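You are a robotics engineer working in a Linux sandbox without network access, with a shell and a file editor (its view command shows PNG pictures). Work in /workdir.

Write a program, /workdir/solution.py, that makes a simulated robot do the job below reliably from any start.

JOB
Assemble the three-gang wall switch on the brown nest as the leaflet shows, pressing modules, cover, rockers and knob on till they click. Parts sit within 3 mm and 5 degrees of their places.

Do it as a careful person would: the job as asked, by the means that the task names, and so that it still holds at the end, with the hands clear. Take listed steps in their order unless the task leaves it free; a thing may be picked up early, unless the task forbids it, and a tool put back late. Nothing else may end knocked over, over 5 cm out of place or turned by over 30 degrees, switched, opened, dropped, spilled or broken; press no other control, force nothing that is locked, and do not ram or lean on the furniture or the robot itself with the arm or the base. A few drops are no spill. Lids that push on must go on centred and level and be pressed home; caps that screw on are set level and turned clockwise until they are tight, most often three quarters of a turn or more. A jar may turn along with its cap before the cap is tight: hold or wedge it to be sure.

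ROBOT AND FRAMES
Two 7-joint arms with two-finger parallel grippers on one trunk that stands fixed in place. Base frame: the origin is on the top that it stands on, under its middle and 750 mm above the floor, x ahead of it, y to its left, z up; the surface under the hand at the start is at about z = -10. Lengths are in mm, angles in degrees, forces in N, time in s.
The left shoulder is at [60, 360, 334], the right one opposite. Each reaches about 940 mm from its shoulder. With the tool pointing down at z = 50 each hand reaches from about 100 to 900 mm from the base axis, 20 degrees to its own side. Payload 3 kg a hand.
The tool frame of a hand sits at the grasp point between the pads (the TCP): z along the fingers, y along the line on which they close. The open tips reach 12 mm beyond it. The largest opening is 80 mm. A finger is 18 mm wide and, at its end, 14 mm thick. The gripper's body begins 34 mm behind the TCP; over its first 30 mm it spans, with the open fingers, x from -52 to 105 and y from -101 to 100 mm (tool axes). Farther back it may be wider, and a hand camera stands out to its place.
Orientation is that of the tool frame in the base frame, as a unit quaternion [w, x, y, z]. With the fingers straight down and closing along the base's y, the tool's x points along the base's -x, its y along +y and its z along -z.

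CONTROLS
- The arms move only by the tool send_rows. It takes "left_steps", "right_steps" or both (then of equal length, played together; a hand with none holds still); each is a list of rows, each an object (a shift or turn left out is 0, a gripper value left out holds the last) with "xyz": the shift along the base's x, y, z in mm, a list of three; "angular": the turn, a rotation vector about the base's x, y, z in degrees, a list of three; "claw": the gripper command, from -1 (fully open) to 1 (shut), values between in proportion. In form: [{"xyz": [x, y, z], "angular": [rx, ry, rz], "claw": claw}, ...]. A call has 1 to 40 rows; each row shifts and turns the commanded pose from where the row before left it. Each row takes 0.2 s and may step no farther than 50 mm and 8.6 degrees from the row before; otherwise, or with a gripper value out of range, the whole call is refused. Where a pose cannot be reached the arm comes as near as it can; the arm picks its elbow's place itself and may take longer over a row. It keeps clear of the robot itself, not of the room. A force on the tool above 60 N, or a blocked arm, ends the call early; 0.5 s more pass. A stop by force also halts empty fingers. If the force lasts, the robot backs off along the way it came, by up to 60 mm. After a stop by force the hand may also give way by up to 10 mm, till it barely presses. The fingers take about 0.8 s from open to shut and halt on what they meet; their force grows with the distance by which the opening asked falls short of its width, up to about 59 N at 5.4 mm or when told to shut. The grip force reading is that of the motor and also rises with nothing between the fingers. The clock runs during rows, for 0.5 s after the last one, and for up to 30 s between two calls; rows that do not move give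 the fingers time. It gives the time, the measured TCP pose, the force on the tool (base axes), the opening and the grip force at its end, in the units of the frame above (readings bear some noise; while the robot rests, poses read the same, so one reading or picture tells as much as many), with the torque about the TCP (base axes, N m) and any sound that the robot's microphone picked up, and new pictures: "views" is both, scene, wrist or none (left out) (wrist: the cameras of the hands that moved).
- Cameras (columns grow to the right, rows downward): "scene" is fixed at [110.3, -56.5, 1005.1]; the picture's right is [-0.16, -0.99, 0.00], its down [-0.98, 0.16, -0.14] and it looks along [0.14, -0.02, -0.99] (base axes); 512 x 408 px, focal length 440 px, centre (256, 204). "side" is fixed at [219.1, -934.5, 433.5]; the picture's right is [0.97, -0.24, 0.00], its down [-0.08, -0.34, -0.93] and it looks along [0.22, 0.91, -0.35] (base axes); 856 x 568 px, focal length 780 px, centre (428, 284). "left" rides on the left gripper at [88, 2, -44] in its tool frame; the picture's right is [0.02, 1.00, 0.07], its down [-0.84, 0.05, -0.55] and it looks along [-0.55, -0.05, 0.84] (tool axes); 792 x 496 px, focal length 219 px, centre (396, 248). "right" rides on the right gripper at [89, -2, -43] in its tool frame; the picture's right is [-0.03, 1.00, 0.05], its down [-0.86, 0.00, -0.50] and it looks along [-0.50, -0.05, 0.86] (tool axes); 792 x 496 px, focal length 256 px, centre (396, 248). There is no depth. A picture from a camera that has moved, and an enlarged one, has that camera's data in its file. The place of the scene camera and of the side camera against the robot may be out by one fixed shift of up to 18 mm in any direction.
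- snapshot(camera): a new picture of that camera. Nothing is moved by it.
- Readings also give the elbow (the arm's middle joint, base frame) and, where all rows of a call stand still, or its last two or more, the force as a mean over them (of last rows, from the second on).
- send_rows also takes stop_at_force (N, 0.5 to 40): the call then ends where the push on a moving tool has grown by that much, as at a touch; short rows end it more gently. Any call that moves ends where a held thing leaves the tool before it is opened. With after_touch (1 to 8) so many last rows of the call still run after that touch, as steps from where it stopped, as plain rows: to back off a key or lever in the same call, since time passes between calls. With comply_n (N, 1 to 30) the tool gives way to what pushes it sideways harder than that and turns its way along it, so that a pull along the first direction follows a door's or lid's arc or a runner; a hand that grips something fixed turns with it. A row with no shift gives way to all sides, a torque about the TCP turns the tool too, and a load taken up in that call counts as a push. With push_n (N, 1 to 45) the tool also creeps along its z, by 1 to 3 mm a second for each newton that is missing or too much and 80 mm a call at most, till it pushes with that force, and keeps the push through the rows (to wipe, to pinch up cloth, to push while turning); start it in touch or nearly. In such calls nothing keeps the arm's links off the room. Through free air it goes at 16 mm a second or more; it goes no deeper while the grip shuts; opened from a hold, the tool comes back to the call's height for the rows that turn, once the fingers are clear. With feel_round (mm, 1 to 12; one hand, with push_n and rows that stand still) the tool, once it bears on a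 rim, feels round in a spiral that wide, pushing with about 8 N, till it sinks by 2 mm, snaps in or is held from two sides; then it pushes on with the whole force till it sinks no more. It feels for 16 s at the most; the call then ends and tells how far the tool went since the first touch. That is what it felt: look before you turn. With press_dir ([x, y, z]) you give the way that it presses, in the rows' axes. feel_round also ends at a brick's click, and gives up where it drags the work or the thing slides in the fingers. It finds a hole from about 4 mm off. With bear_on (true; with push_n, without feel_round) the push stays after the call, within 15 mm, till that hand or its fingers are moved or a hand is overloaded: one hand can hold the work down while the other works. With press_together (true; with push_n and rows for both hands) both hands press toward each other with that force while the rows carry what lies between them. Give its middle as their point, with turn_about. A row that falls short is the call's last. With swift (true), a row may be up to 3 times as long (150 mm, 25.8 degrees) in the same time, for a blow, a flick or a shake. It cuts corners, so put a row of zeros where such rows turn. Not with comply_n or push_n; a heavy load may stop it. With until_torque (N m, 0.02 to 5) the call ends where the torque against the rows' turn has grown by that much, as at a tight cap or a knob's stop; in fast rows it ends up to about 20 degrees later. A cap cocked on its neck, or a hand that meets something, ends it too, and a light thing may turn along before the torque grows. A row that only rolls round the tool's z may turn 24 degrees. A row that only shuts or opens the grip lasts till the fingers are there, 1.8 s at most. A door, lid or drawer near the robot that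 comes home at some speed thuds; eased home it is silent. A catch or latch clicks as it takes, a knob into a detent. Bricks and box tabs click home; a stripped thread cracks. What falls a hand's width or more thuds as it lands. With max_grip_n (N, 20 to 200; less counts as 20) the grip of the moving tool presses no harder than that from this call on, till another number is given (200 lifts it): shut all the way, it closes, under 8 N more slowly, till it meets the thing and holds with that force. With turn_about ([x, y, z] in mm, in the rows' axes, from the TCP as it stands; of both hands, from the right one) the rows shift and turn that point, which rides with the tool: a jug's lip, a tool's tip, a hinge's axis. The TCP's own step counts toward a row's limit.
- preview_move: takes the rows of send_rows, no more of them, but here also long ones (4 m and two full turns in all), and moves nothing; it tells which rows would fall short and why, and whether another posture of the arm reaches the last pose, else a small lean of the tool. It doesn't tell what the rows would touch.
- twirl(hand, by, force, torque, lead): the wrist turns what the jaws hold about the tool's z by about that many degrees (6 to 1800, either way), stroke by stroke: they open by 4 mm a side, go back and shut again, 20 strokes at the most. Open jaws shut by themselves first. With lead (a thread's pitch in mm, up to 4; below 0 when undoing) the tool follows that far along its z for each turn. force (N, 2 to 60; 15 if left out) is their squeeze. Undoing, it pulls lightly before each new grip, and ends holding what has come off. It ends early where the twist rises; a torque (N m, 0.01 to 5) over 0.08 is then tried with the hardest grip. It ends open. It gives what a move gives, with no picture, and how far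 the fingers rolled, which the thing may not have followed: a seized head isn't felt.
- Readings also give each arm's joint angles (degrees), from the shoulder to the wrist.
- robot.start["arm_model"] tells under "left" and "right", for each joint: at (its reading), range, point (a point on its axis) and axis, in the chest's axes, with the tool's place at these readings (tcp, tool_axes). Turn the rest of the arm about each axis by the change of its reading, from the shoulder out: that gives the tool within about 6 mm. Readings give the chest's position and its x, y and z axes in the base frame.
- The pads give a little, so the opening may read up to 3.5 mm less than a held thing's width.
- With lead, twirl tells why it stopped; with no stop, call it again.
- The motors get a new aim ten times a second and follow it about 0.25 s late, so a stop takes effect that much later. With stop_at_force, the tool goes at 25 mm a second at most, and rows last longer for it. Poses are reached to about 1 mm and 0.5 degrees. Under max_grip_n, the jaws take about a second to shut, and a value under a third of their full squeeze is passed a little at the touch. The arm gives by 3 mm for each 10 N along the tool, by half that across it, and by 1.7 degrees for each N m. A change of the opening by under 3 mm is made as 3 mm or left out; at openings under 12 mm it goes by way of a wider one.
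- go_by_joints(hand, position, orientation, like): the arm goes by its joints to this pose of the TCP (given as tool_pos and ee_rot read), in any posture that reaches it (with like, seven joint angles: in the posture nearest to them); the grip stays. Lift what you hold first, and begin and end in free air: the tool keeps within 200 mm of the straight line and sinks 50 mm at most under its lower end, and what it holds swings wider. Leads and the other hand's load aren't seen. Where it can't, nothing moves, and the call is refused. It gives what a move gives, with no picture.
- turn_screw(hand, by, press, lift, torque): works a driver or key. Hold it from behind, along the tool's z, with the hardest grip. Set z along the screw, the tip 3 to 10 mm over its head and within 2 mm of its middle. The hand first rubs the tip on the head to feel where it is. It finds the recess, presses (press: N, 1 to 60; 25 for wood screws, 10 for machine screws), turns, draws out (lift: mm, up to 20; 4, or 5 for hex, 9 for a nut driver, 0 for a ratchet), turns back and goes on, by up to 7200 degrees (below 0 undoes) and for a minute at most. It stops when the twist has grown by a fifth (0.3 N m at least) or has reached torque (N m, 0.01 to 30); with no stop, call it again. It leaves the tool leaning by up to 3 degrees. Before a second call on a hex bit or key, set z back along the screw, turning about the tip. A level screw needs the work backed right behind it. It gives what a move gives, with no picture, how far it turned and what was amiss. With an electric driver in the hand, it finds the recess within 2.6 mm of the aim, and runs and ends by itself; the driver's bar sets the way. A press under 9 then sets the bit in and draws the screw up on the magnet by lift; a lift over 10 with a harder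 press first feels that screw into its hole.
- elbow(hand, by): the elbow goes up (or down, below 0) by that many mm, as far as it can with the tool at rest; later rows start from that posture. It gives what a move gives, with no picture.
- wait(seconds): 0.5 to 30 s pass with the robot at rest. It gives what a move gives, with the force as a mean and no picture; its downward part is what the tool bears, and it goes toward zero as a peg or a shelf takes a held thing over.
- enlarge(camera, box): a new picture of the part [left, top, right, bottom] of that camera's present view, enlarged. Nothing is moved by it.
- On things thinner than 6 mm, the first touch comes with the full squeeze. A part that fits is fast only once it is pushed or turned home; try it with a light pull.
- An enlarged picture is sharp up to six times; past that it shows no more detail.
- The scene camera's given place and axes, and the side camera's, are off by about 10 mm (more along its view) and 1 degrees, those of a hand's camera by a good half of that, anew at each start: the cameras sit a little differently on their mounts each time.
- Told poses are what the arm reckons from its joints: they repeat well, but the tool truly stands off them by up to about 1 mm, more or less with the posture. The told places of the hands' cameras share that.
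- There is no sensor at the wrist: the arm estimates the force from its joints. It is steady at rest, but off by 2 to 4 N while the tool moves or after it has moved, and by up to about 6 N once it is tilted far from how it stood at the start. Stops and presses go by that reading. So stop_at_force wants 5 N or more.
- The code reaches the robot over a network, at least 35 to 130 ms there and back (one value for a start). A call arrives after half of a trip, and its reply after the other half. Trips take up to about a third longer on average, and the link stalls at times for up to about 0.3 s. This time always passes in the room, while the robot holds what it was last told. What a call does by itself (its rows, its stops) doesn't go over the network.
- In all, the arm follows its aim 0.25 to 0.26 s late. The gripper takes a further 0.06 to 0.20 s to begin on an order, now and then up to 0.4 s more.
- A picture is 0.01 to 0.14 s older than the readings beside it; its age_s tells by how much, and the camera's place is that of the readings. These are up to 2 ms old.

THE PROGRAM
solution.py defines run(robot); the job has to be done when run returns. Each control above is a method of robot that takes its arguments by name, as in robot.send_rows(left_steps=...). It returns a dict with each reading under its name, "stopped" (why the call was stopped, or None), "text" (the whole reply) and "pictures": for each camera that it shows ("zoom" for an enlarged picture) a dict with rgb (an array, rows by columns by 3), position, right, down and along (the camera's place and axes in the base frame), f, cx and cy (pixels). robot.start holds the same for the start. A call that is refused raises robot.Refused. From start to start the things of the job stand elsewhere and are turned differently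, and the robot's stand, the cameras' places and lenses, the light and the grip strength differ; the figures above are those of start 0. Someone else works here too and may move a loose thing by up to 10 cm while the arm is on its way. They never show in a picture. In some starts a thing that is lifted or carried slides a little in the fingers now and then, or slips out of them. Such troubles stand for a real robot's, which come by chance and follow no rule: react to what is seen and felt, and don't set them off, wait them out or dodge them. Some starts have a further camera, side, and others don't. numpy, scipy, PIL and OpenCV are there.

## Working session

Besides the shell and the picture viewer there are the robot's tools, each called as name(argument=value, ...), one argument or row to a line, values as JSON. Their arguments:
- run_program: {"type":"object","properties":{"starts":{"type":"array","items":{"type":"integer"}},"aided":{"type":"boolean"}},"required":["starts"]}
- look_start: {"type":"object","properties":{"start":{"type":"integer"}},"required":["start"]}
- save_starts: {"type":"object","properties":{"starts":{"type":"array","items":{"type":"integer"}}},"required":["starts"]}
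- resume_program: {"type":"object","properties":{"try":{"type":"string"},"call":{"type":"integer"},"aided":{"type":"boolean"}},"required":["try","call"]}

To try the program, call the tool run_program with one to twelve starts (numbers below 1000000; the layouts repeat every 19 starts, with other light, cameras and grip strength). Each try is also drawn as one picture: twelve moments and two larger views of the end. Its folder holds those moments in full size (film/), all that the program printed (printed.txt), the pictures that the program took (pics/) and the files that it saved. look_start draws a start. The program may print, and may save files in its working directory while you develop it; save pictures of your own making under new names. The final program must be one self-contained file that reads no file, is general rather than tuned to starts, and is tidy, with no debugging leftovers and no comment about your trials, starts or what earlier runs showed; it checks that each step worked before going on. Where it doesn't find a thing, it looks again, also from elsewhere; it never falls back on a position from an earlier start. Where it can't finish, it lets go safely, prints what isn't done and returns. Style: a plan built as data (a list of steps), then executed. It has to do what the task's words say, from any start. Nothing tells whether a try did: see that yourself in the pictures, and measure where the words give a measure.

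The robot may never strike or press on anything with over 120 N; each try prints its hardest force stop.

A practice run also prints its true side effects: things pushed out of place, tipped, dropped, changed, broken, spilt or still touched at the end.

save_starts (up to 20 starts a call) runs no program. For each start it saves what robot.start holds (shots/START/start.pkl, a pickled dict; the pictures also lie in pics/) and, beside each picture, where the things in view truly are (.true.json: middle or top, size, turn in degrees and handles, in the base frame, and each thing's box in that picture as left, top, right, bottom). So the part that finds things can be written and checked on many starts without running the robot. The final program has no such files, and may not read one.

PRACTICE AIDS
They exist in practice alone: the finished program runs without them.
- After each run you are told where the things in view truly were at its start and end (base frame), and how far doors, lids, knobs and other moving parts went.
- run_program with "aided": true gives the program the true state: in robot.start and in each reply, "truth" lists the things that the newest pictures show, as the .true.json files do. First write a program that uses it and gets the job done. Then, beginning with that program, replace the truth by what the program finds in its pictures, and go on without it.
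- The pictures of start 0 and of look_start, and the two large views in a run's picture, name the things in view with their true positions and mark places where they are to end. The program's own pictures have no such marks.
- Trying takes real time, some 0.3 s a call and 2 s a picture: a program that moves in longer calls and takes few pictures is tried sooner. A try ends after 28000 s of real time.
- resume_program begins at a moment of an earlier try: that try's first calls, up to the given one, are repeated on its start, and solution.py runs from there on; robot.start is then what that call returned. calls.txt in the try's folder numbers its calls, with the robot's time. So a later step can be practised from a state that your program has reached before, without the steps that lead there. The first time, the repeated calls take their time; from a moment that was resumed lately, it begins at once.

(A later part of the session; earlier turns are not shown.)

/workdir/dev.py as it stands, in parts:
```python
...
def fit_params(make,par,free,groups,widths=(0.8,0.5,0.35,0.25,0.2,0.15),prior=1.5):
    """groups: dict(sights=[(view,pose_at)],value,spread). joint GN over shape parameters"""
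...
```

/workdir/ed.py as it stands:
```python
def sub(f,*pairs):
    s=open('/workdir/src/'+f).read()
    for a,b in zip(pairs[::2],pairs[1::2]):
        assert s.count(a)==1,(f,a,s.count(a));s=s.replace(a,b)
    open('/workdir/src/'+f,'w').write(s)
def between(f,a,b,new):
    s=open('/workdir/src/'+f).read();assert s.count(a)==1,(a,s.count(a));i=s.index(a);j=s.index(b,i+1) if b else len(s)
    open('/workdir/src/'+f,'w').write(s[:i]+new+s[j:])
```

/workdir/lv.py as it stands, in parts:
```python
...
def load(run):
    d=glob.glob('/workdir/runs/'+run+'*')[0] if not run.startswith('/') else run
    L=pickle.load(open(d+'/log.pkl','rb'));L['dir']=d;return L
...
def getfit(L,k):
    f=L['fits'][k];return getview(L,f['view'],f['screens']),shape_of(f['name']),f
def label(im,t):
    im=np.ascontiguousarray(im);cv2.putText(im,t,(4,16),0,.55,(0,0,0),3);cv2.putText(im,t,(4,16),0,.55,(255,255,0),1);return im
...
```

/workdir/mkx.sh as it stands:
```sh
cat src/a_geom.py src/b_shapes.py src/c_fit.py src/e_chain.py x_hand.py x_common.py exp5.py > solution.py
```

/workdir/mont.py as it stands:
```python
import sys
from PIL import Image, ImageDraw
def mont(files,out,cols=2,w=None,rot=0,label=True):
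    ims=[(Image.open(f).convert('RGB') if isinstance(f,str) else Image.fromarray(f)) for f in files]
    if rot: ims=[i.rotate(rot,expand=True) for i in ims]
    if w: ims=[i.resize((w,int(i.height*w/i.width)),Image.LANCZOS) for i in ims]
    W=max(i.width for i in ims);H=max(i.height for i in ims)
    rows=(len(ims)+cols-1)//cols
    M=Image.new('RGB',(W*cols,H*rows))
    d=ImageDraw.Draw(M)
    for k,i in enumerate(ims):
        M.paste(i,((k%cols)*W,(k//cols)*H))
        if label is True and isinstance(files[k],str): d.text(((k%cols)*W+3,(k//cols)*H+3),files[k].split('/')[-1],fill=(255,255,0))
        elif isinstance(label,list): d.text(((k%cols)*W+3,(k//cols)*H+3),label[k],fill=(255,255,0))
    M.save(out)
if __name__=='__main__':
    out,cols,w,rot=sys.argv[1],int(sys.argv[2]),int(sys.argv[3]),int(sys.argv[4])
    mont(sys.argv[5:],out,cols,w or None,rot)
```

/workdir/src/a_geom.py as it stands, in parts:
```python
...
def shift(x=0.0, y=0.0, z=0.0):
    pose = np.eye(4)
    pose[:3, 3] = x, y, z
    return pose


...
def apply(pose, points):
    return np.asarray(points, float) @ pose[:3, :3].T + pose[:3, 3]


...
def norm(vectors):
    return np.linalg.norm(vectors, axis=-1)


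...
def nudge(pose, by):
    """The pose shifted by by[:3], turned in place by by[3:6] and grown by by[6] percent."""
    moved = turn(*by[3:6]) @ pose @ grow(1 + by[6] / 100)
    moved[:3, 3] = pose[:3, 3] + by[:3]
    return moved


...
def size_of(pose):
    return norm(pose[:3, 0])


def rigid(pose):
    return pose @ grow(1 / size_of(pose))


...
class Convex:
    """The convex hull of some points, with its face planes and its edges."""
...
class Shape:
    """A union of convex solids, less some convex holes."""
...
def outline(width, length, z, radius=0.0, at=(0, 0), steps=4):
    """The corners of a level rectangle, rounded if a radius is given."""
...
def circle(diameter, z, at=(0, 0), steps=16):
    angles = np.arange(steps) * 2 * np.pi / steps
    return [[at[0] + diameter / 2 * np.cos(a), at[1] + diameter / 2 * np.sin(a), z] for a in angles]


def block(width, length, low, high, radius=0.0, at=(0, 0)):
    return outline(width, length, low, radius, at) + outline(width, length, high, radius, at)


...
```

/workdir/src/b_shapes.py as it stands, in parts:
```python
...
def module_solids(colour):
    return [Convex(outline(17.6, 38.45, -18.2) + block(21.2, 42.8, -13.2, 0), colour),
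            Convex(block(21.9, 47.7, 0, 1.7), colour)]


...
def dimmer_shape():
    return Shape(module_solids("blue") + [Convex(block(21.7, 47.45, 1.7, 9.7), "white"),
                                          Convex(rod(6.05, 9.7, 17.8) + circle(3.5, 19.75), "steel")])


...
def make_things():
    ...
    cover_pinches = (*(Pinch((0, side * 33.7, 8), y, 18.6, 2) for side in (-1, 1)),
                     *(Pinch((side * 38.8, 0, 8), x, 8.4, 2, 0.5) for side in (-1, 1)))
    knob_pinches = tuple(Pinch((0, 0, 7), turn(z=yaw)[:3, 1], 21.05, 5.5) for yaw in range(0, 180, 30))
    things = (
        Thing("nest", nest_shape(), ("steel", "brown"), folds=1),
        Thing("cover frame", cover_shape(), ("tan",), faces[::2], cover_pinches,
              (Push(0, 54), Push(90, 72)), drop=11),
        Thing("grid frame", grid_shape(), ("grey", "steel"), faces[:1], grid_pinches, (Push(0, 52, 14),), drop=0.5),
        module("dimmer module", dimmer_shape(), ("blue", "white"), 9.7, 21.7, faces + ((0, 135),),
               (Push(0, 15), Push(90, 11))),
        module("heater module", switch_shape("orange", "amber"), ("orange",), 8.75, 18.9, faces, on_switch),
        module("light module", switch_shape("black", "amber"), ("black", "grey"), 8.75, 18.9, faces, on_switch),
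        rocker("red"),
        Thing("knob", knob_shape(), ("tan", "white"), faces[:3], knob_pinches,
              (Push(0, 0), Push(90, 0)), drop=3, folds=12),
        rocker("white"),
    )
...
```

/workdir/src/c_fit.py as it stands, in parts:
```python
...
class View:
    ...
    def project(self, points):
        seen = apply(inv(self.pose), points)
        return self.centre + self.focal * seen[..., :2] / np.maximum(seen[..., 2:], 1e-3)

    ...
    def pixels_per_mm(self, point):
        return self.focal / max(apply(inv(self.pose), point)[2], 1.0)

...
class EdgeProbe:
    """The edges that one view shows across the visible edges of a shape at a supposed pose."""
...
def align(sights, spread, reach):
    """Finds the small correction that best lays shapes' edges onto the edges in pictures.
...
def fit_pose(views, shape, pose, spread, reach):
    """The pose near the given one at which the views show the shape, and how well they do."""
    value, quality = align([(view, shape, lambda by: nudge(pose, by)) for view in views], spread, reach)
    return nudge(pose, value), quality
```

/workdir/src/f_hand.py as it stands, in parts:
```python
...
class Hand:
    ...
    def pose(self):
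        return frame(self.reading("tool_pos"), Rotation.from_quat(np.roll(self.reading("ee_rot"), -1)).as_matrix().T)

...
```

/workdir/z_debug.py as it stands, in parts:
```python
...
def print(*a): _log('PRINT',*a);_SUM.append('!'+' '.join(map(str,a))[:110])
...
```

```bash
cd /workdir && cat > t1.py <<'E'
from lv import *
ims=[]
for r,k in(('023_start5',91),('018_start7',89)):
    L=load(r)
    V,sh,f=getfit(L,k);T=V.tool;held=inv(T)@f['pose'];print(r,'tcp in part',inv(rigid(held))[:3,3].round(1),size_of(f['pose']),V.width,V.width/size_of(f['pose']))
    d=apply(f['pose'],[0,0,9.7])-V.pose[:3,3];print(norm(d));d/=norm(d)
    out=[]
    for s in np.arange(-3,8):
        P,q=fit_pose([V],sh,shift(*(s*d))@f['pose'],(.5,.5,0,0,0,1,0),1.5);out.append('%d:%.2f'%(s,q))
    print(out)
    c=V.project(apply(f['pose'],[0,0,9.7]));s=V.pixels_per_mm(apply(f['pose'],sh.middle))*30
    z=600/s
    M=np.array([[z,0,600-z*c[0]],[0,z,270-z*c[1]]]);im=cv2.warpAffine(V.rgb,M,(1200,540),flags=cv2.INTER_CUBIC)
    im=np.clip(im*1.6,0,255).astype(np.uint8)
    pr=EdgeProbe(V,sh,f['pose'],1,.12)
    for p in pr.pixels: cv2.circle(im,tuple((M@[*p,1]).round().astype(int).tolist()),1,(255,0,0),-1)
    ims.append(label(im,'%s %d'%(r[-1],k)))
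cv2.imwrite('v/l.png',np.vstack(ims)[...,::-1])
E
python3 t1.py
```

```text
023_start5 tcp in part [-5.7  1.   9.1] 0.9517245753385964 45.1 47.38765938029362
103.14909714598723
['-3:0.55', '-2:0.55', '-1:0.68', '0:0.77', '1:0.69', '2:0.57', '3:0.59', '4:0.57', '5:0.58', '6:0.58', '7:0.55']
018_start7 tcp in part [-4.1 -0.6  3.2] 0.9592664049883493 45.9 47.849064411421224
104.71616627215732
['-3:0.43', '-2:0.48', '-1:0.68', '0:0.80', '1:0.71', '2:0.59', '3:0.54', '4:0.50', '5:0.46', '6:0.47', '7:0.39']
```

View /workdir/v/l.png

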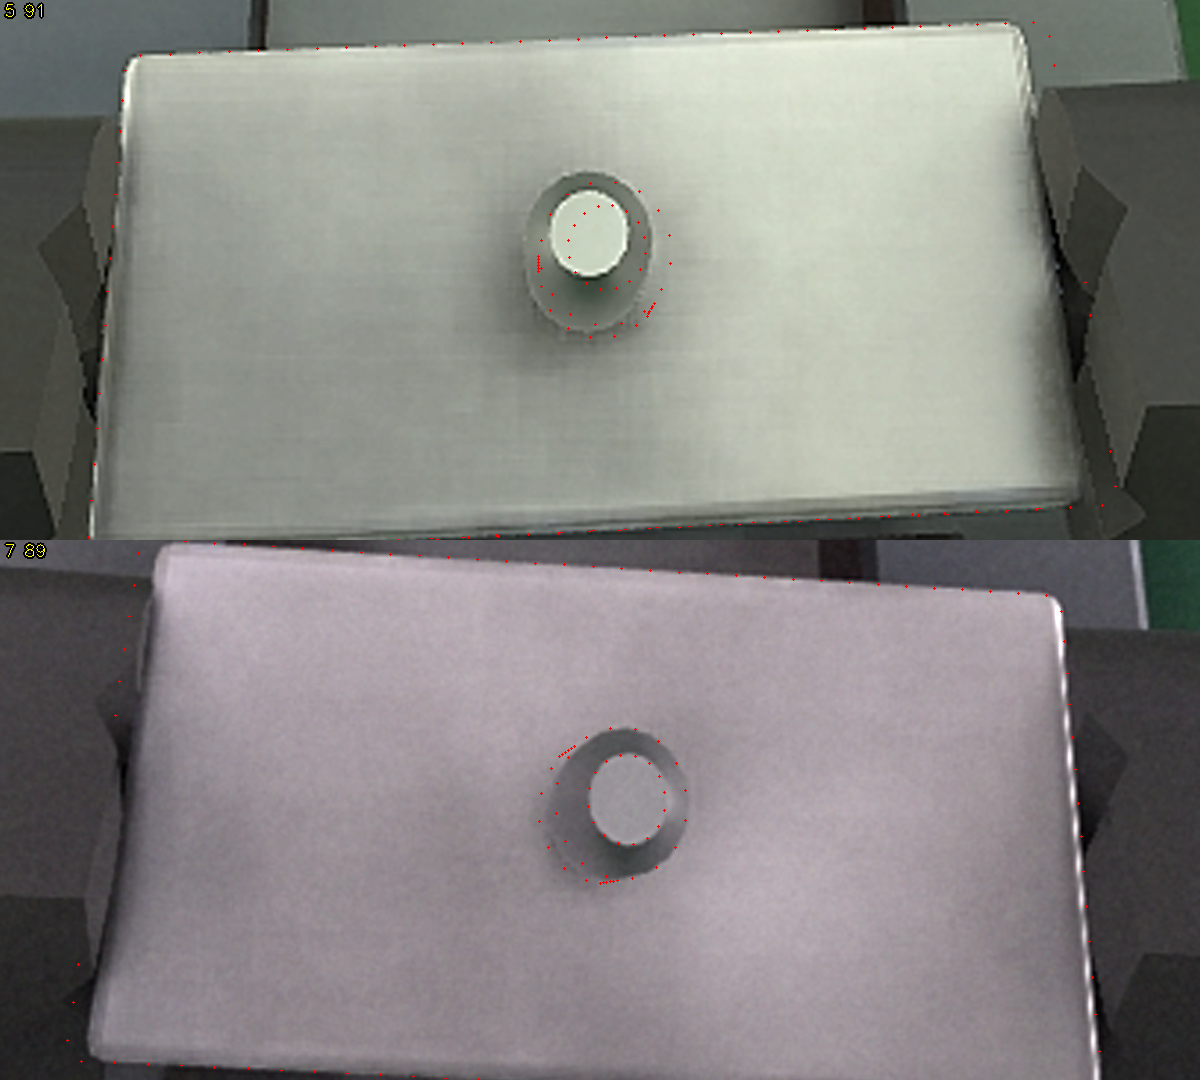

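```bash
cd /workdir && sed -n 57,66p dev.py; cat > t1.py <<'E'
from lv import *
runs=['018_start2','018_start3','018_start7','023_start2','023_start5','016_start7','015_start5']
Ls=[load(r) for r in runs]
def groups(names,minq=.6,per=7):
    G=[]
    for L in Ls:
        seen={}
        for k,f in enumerate(L['fits']):
            if f['name'] in names and f['q']>minq and abs(size_of(f['pose'])-L['size'])<.005 and norm(f['pose'][:3,3]-L['views'][f['view']]['pose'][:3,3])<190 and f['spread'][3]>0:
                if f['q']>seen.get(f['view'],(0,0))[0]: seen[f['view']]=(f['q'],k)
        ks=[k for q,k in seen.values()];free=[k for k in ks if L['fits'][k]['spread'][1]!=1.5];held=[k for k in ks if k not in free]
        for k in free[:per]+held[:2]:
            V,sh,f=getfit(L,k);P=f['pose'];sp=(5,5,5,3,3,3,0)
            if k in held:
                T=V.tool;H=inv(T)@P
                if abs(rigid(H)[1,1])>.9 and 'module' in f['name']: H=shift(y=-apply(H,[0,0,4])[1])@H
                G.append(dict(sights=[(V,lambda by,T=T,H=H:T@nudge(np.eye(4),by)@H)],value=np.zeros(7),spread=(5,.2,5,2,3,2,0)))
            else: G.append(dict(sights=[(V,lambda by,P=P:nudge(P,by))],value=np.zeros(7),spread=sp))
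    return G
def ms(c,bw,bl,w,l,zt,zb,fw,fl,fh): return [Convex(outline(bw,bl,zb)+block(w,l,zt,0),c),Convex(block(fw,fl,0,fh),c)]
def dim(tw,tl,th,sd,s1,s2,td,**m): return Shape(ms('blue',**m)+[Convex(block(tw,tl,m['fh'],th),'white'),Convex(rod(sd,th,s1)+circle(td,s2),'steel')])
def sw(hw,hl,h1,h2,tw,tl,**m): return Shape(ms('o',**m)+[Convex(block(hw,hl,m['fh'],h1)+outline(tw,tl,h2),'o')]+[Convex(block(8,8,h2-.5,h2+.05,at=(0,y)),'a') for y in(-10,10)])
base=dict(bw=17.6,bl=38.45,w=21.2,l=42.8,zt=-13.2,zb=-18.2,fw=22.2,fl=47.65,fh=1.7)
import sys
if sys.argv[1]=='d':
    par=dict(base,tw=22.35,tl=47.6,th=9.7,sd=6.05,s1=17.8,s2=19.75,td=3.5);G=groups(['dimmer module']);print(len(G))
    print(fit_params(dim,par,[k for k in par if k!='tl'],G,widths=(.8,.6,.5,.35,.25,.2,.15)))
else:
    par=dict(base,hw=18.9,hl=39.95,h1=7.35,h2=8.75,tw=17,tl=37.8);G=groups(['heater module','light module']);print(len(G))
    print(fit_params(sw,par,[k for k in par if k!='fl'],G,widths=(.6,.5,.35,.25,.2,.15)))
E
(OMP_NUM_THREADS=1 python3 t1.py d > /tmp/d.txt 2>&1 &  OMP_NUM_THREADS=1 python3 t1.py s; wait; cat /tmp/d.txt) | cut -c1-600
```

```text
        x=np.linalg.solve(H,b)
        for i,k in enumerate(free): par[k]+=x[i]
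        for g in groups: g['value']=g['value']+x[g['o']:g['o']+len(g['spread'])]
    sd=np.sqrt(np.diag(np.linalg.inv(H)))
    print('Q %.2f'%np.mean(Q),', '.join(f'{k}={par[k]:.2f}'+(f'(±{sd[i]:.2f})' if sd[i]>.08 else '') for i,k in enumerate(free)))
    return par
47
Q 0.72 bw=17.48(±0.09), bl=38.40(±0.11), w=21.18, l=42.81, zt=-13.15(±0.10), zb=-18.18, fw=22.23, fh=1.71, hw=18.94, hl=39.90, h1=7.39, h2=8.82, tw=17.01, tl=37.84
{'bw': np.float64(17.478193093931697), 'bl': np.float64(38.401527626111815), 'w': np.float64(21.182836035406876), 'l': np.float64(42.80617438198685), 'zt': np.float64(-13.1468329235219), 'zb': np.float64(-18.17985135349538), 'fw': np.float64(22.23485258523808), 'fl': 47.65, 'fh': np.float64(1.710176262585852), 'hw': np.float64(18.94093408999615), 'hl': np.float64(39.895979776580226), 'h1': np.float64(7.386928172936446), 'h2': np.float64(8.81553121323923), 'tw': np.float64(17.005661699196985), 'tl': np.float64(37.83960227417946)}
41
Q 0.78 bw=17.88(±0.12), bl=38.56(±0.12), w=20.89(±0.08), l=42.90, zt=-13.33(±0.14), zb=-18.08(±0.09), fw=21.83, fl=47.68(±0.11), fh=1.92, tw=22.16, th=9.14, sd=5.99, s1=17.42(±0.20), s2=19.62(±0.11), td=3.60
{'bw': np.float64(17.88020057105224), 'bl': np.float64(38.55716291677922), 'w': np.float64(20.89002142251036), 'l': np.float64(42.90318430662961), 'zt': np.float64(-13.33252641416309), 'zb': np.float64(-18.07972183386358), 'fw': np.float64(21.825482552193897), 'fl': np.float64(47.67898393791806), 'fh': np.float64(1.9216300419684187), 'tw': np.float64(22.161696471909174), 'tl': 47.6, 'th': np.float64(9.137327770311193), 'sd': np.float64(5.985784061210766), 's1': np.float64(17.424785918012407), 's2': np.float64(19.61605756850416), 'td': np.float64(3.6023770399336086)}
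```

```bash
cd /workdir && python3 - <<'E'
s=open('t1.py').read()
s=s[:s.index("import sys\nif sys")]
s+='''
import sys
N=int(sys.argv[1])
def dim(tw,tl,th,sd,s1,s2,td,r,fh,**m):
    top=[p for a in np.linspace(0,np.pi/2,N) for p in outline(tw-2*r*(1-np.cos(a)),tl-2*r*(1-np.cos(a)),th-r+r*np.sin(a))]
    return Shape(ms('blue',fw=tw+.1,fl=tl+.1,fh=fh,**m)+[Convex(outline(tw,tl,fh)+top,'white'),Convex(rod(sd,th,s1)+circle(td,s2),'steel')])
par=dict(bw=17.5,bl=38.4,w=21.2,l=42.8,zt=-13.2,zb=-18.2,fh=1.7,tw=22.35,tl=47.6,th=9.7,sd=6.05,s1=17.6,s2=19.7,td=3.6,r=.8);G=groups(['dimmer module'])
fit_params(dim,par,[k for k in par if k not in('tl','zb','zt')],G,widths=(.8,.6,.5,.35,.25,.2,.15))
'''
open('t1.py','w').write(s)
E
(OMP_NUM_THREADS=1 python3 t1.py 2 > /tmp/d.txt 2>&1 &  OMP_NUM_THREADS=1 python3 t1.py 5; wait; cat /tmp/d.txt) | cut -c1-400
```

```text
Q 0.80 bw=17.48(±0.08), bl=38.39(±0.11), w=20.85, l=42.87, fh=1.86, tw=22.14, th=9.14, sd=6.01, s1=17.14(±0.20), s2=19.33(±0.10), td=3.65, r=-0.02
Q 0.81 bw=17.79(±0.08), bl=38.52(±0.11), w=20.87, l=42.98, fh=1.98, tw=22.17, th=9.10, sd=5.98, s1=17.41(±0.19), s2=19.60(±0.10), td=3.59, r=-0.02
```

```bash
cd /workdir && cat > e1.py <<'E'
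from ed import *
sub('b_shapes.py','block(21.9, 47.7, 0, 1.7)','block(22.25, 47.65, 0, 1.7)','block(21.7, 47.45, 1.7, 9.7)','block(22.2, 47.6, 1.7, 9.25)','rod(6.05, 9.7, 17.8) + circle(3.5, 19.75)','rod(6, 9.25, 17.5) + circle(3.6, 19.65)','("blue", "white"), 9.7, 21.7,','("blue", "white"), 9.25, 22.2,')
E
python3 e1.py; cat > t1.py <<'E'
from lv import *
for r in ['018_start2','018_start3','018_start7','023_start2','023_start5','023_start0']:
    L=load(r);ks=[k for k,f in enumerate(L['fits']) if f['name']=='dimmer module' and f['spread'][1]==1.5]
    for k in ks[:5]:
        V,sh,f=getfit(L,k);T=V.tool;H=inv(T)@f['start']
        if abs(rigid(H)[1,1])<.9: continue
        H=shift(y=-apply(H,[0,0,4])[1])@H
        c,q=align([(V,sh,lambda by:T@nudge(np.eye(4),by)@H)],(7,.4,7,3,12,2,0),9)
        P=nudge(np.eye(4),c)@H
        print(r,k,'q%.2f was %.2f'%(q,f['q']),inv(rigid(P))[:3,3].round(1),np.degrees(rigid(P)[[0,2],1]).round(1),'tilt %.1f'%np.degrees(np.arcsin(rigid(P)[0,2])),'was',(inv(rigid(f['pose']))@T)[:3,3].round(1))
E
python3 t1.py
```

```text
018_start2 83 q0.67 was 0.61 [-4.4 -0.1  4.5] [0.3 0.2] tilt 65.5 was [-4.3 -0.2  4.1]
018_start2 85 q0.70 was 0.61 [-4.5 -0.3  5. ] [0.2 0.3] tilt 65.4 was [-4.4 -0.4  4.5]
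018_start3 243 q0.85 was 0.81 [-4.1 -0.2  6.5] [0.5 0.1] tilt 64.0 was [-4.  -0.   5.7]
018_start7 87 q0.86 was 0.79 [-3.8 -0.1  5.4] [-0.   0.2] tilt 63.6 was [-3.7 -0.8  3.3]
018_start7 89 q0.86 was 0.80 [-4.2  0.1  5.3] [0.2 0.1] tilt 63.6 was [-4.1 -0.6  3.2]
023_start2 72 q0.82 was 0.77 [-3.4  0.   4.8] [0.4 0.2] tilt 65.6 was [-3.2 -0.5  3.1]
023_start2 74 q0.81 was 0.76 [-3.2  0.   4.5] [0.7 0.1] tilt 65.6 was [-3.  -0.5  2.8]
023_start5 82 q0.84 was 0.84 [-3.4 -0.   3.5] [ 0.  -0.1] tilt -86.7 was [-3.2 -0.   3.6]
023_start5 89 q0.80 was 0.79 [-6.2 -0.  10.7] [ 0.1 -0.4] tilt 63.7 was [-6.   0.9  9.1]
023_start5 91 q0.85 was 0.79 [-6.3  0.3 11.8] [-0.  -0.3] tilt 66.0 was [-5.7  1.   9.1]
023_start5 93 q0.82 was 0.73 [-6.3  0.2 11.5] [-0.1 -0.2] tilt 65.9 was [-5.7  0.8  9. ]
023_start5 95 q0.86 was 0.78 [-6.3  0.2 11.7] [ 0.  -0.4] tilt 65.9 was [-6.   0.5 10. ]
023_start0 93 q0.80 was 0.79 [-4.3  0.   3.1] [ 0.3 -0.2] tilt -71.5 was [-4.2  0.   3.2]
023_start0 100 q0.84 was 0.77 [-6.9 -0.2 13.7] [0.3 0. ] tilt 65.9 was [-6.7 -0.5 11.8]
023_start0 102 q0.85 was 0.73 [-6.8  0.1 13.6] [ 0.5 -0.1] tilt 66.1 was [-6.6  0.1 12.2]
023_start0 104 q0.85 was 0.73 [-6.8  0.1 13.3] [0.3 0.1] tilt 65.9 was [-6.6  0.2 11.8]
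023_start0 106 q0.83 was 0.80 [-6.5 -0.  13.5] [0.2 0.1] tilt 66.0 was [-6.3  0.1 11.7]
```

```bash
cd /workdir && for r in 018_start2 018_start3 018_start7 023_start0 023_start2 023_start3 023_start5; do echo "$r: $(sed -n '1,/SIZE/p' runs/$r/debug.txt | grep 'judge recognise' | sed -E 's/.*recognise (....)[a-z ]* v([0-9]+) ([0-9.]+).*/\1 \2 \3/' | awk '$3>0.25{printf "%s/v%s:%s ",$1,$2,$3}')"; done; grep "recognise grid" runs/023_start3/debug.txt | sed -E 's/ +/ /g' | cut -c1-120
```

```text
018_start2: nest/v16:0.60 cove/v19:0.75 dimm/v23:0.63 heat/v24:0.51 red/v29:0.73 knob/v30:0.60 whit/v31:0.39 whit/v32:0.65 grid/v34:0.48 ligh/v36:0.47 
018_start3: nest/v15:0.66 cove/v18:0.68 grid/v21:0.35 dimm/v23:0.42 dimm/v25:0.26 heat/v27:0.39 ligh/v28:0.39 red/v31:0.53 knob/v32:0.51 whit/v34:0.42 grid/v37:0.33 grid/v41:0.30 grid/v44:0.32 grid/v45:0.33 grid/v46:0.35 grid/v57:0.33 grid/v59:0.34 grid/v63:0.44 
018_start7: nest/v15:0.69 cove/v18:0.79 grid/v19:0.38 dimm/v22:0.61 heat/v23:0.58 ligh/v24:0.54 red/v25:0.66 knob/v26:0.68 whit/v28:0.63 
023_start0: nest/v17:0.69 cove/v20:0.73 grid/v21:0.40 dimm/v26:0.66 heat/v27:0.70 ligh/v28:0.48 red/v31:0.76 knob/v32:0.84 whit/v34:0.84 
023_start2: nest/v15:0.60 cove/v18:0.74 dimm/v22:0.64 heat/v23:0.51 ligh/v24:0.26 red/v28:0.75 knob/v29:0.73 whit/v30:0.35 whit/v31:0.63 grid/v33:0.47 ligh/v35:0.47 
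023_start3: nest/v15:0.66 cove/v18:0.68 grid/v21:0.36 dimm/v23:0.47 dimm/v25:0.27 heat/v27:0.40 ligh/v28:0.34 red/v32:0.56 knob/v33:0.58 whit/v35:0.41 ligh/v38:0.47 
023_start5: nest/v16:0.60 grid/v19:0.32 dimm/v23:0.61 heat/v24:0.51 ligh/v25:0.39 red/v28:0.66 knob/v29:0.79 whit/v30:0.68 cove/v32:0.64 grid/v33:0.36 
 45 judge recognise grid frame v19 0.17 fit#13 q0.27 [ 669.5 -418.6 -9.3] yaw-224.0 tilt0.0 d [ 0.8 -0.2 0. ]
 46 judge recognise grid frame v20 0.00
 47 judge recognise grid frame v21 0.36 fit#17 q0.48 [ 115.7 -299.2 -9.3] yaw-0.1 tilt0.0 d [-1.8 -1.3 0.1]
 48 judge recognise grid frame v22 0.00
```

```bash
cd /workdir && grep -h -E "judge (check|recognise) grid" runs/0{15,16,18,23}_*/debug.txt | sed -E 's/ +/ /g; s/.*judge //; s/ grid frame//; s/ tilt.*//' | awk '$3>0.29' | uniq -w 12 | cut -c1-80 | paste - - ; python3 lv.py 023_start3 f17 023_start5 v19 v33 018_start3 v37
```

```text
recognise v18 0.35 fit#13 q0.59 [281.6 127.1 11.1] yaw-270.0	check v36 0.37 fit#87 q0.42 [282.7 127.1 11.1] yaw89.9
check v41 0.40 fit#96 q0.69 [343.1 -42.5 30.8] yaw-269.8	recognise v19 0.38 fit#14 q0.60 [233.9 166.3 4.4] yaw85.2
check v30 0.65 fit#55 q0.69 [234.4 166.3 4.4] yaw85.3	check v31 0.61 fit#56 q0.67 [234.9 166.3 4.5] yaw85.3
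check v32 0.63 fit#57 q0.68 [234.7 166. 4.5] yaw85.2	check v33 0.63 fit#58 q0.69 [234.5 165.7 4.5] yaw85.2
check v34 0.64 fit#59 q0.70 [234.4 165.9 4.6] yaw85.2	check v35 0.62 fit#60 q0.69 [234.4 165.3 4.4] yaw85.1
check v36 0.59 fit#61 q0.66 [234.5 165.2 4.7] yaw85.1	recognise v19 0.37 fit#14 q0.58 [284.9 178.3 4.7] yaw-269.3
check v35 0.61 fit#85 q0.68 [283.9 179.3 3.5] yaw-269.3	check v36 0.60 fit#86 q0.65 [284.6 178.2 3.7] yaw-269.2
check v37 0.62 fit#87 q0.65 [285.9 179.1 3.5] yaw-269.1	check v38 0.63 fit#88 q0.65 [286.1 179.1 3.5] yaw-269.1
check v43 0.46 fit#97 q0.66 [346.7 8.8 22.9] yaw-269.4	recognise v19 0.41 fit#16 q0.62 [283.2 60.8 11.2] yaw83.9
check v31 0.64 fit#71 q0.66 [283.3 60.6 10.6] yaw83.9	recognise v34 0.48 fit#58 q0.67 [233.2 165.9 5. ] yaw85.2
check v37 0.47 fit#69 q0.63 [234.7 165.7 4.6] yaw85.3	recognise v21 0.35 fit#17 q0.47 [ 116. -298.8 -9.2] yaw-0.1
recognise v37 0.33 fit#78 q0.53 [284. 179.1 3.7] yaw-269.2	recognise v41 0.30 fit#98 q0.41 [ 119.1 -294.7 -9.2] yaw-0.1
recognise v57 0.33 fit#167 q0.58 [286.2 180.6 6. ] yaw-269.2	recognise v63 0.44 fit#197 q0.64 [283.3 179. 3.3] yaw-269.1
check v67 0.49 fit#229 q0.65 [284.1 179.1 3. ] yaw-269.2	recognise v19 0.38 fit#15 q0.60 [282.7 60.8 11.6] yaw84.0
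check v29 0.53 fit#73 q0.67 [283.2 60.5 10.7] yaw83.9	recognise v21 0.40 fit#23 q0.66 [268. 83.2 2.9] yaw-264.2
check v35 0.51 fit#79 q0.68 [268. 83.8 2.4] yaw-264.2	recognise v33 0.47 fit#48 q0.66 [233. 165.7 4.7] yaw85.2
check v36 0.47 fit#58 q0.63 [234.9 165.9 4.7] yaw85.3	recognise v21 0.36 fit#17 q0.48 [ 115.7 -299.2 -9.3] yaw-0.1
recognise v19 0.32 fit#20 q0.54 [280.7 127.8 10.8] yaw-269.9	recognise v33 0.36 fit#63 q0.58 [281.1 127.5 10.8] yaw-269.9
check v34 0.47 fit#68 q0.65 [282. 127.4 10.4] yaw-269.9	
```

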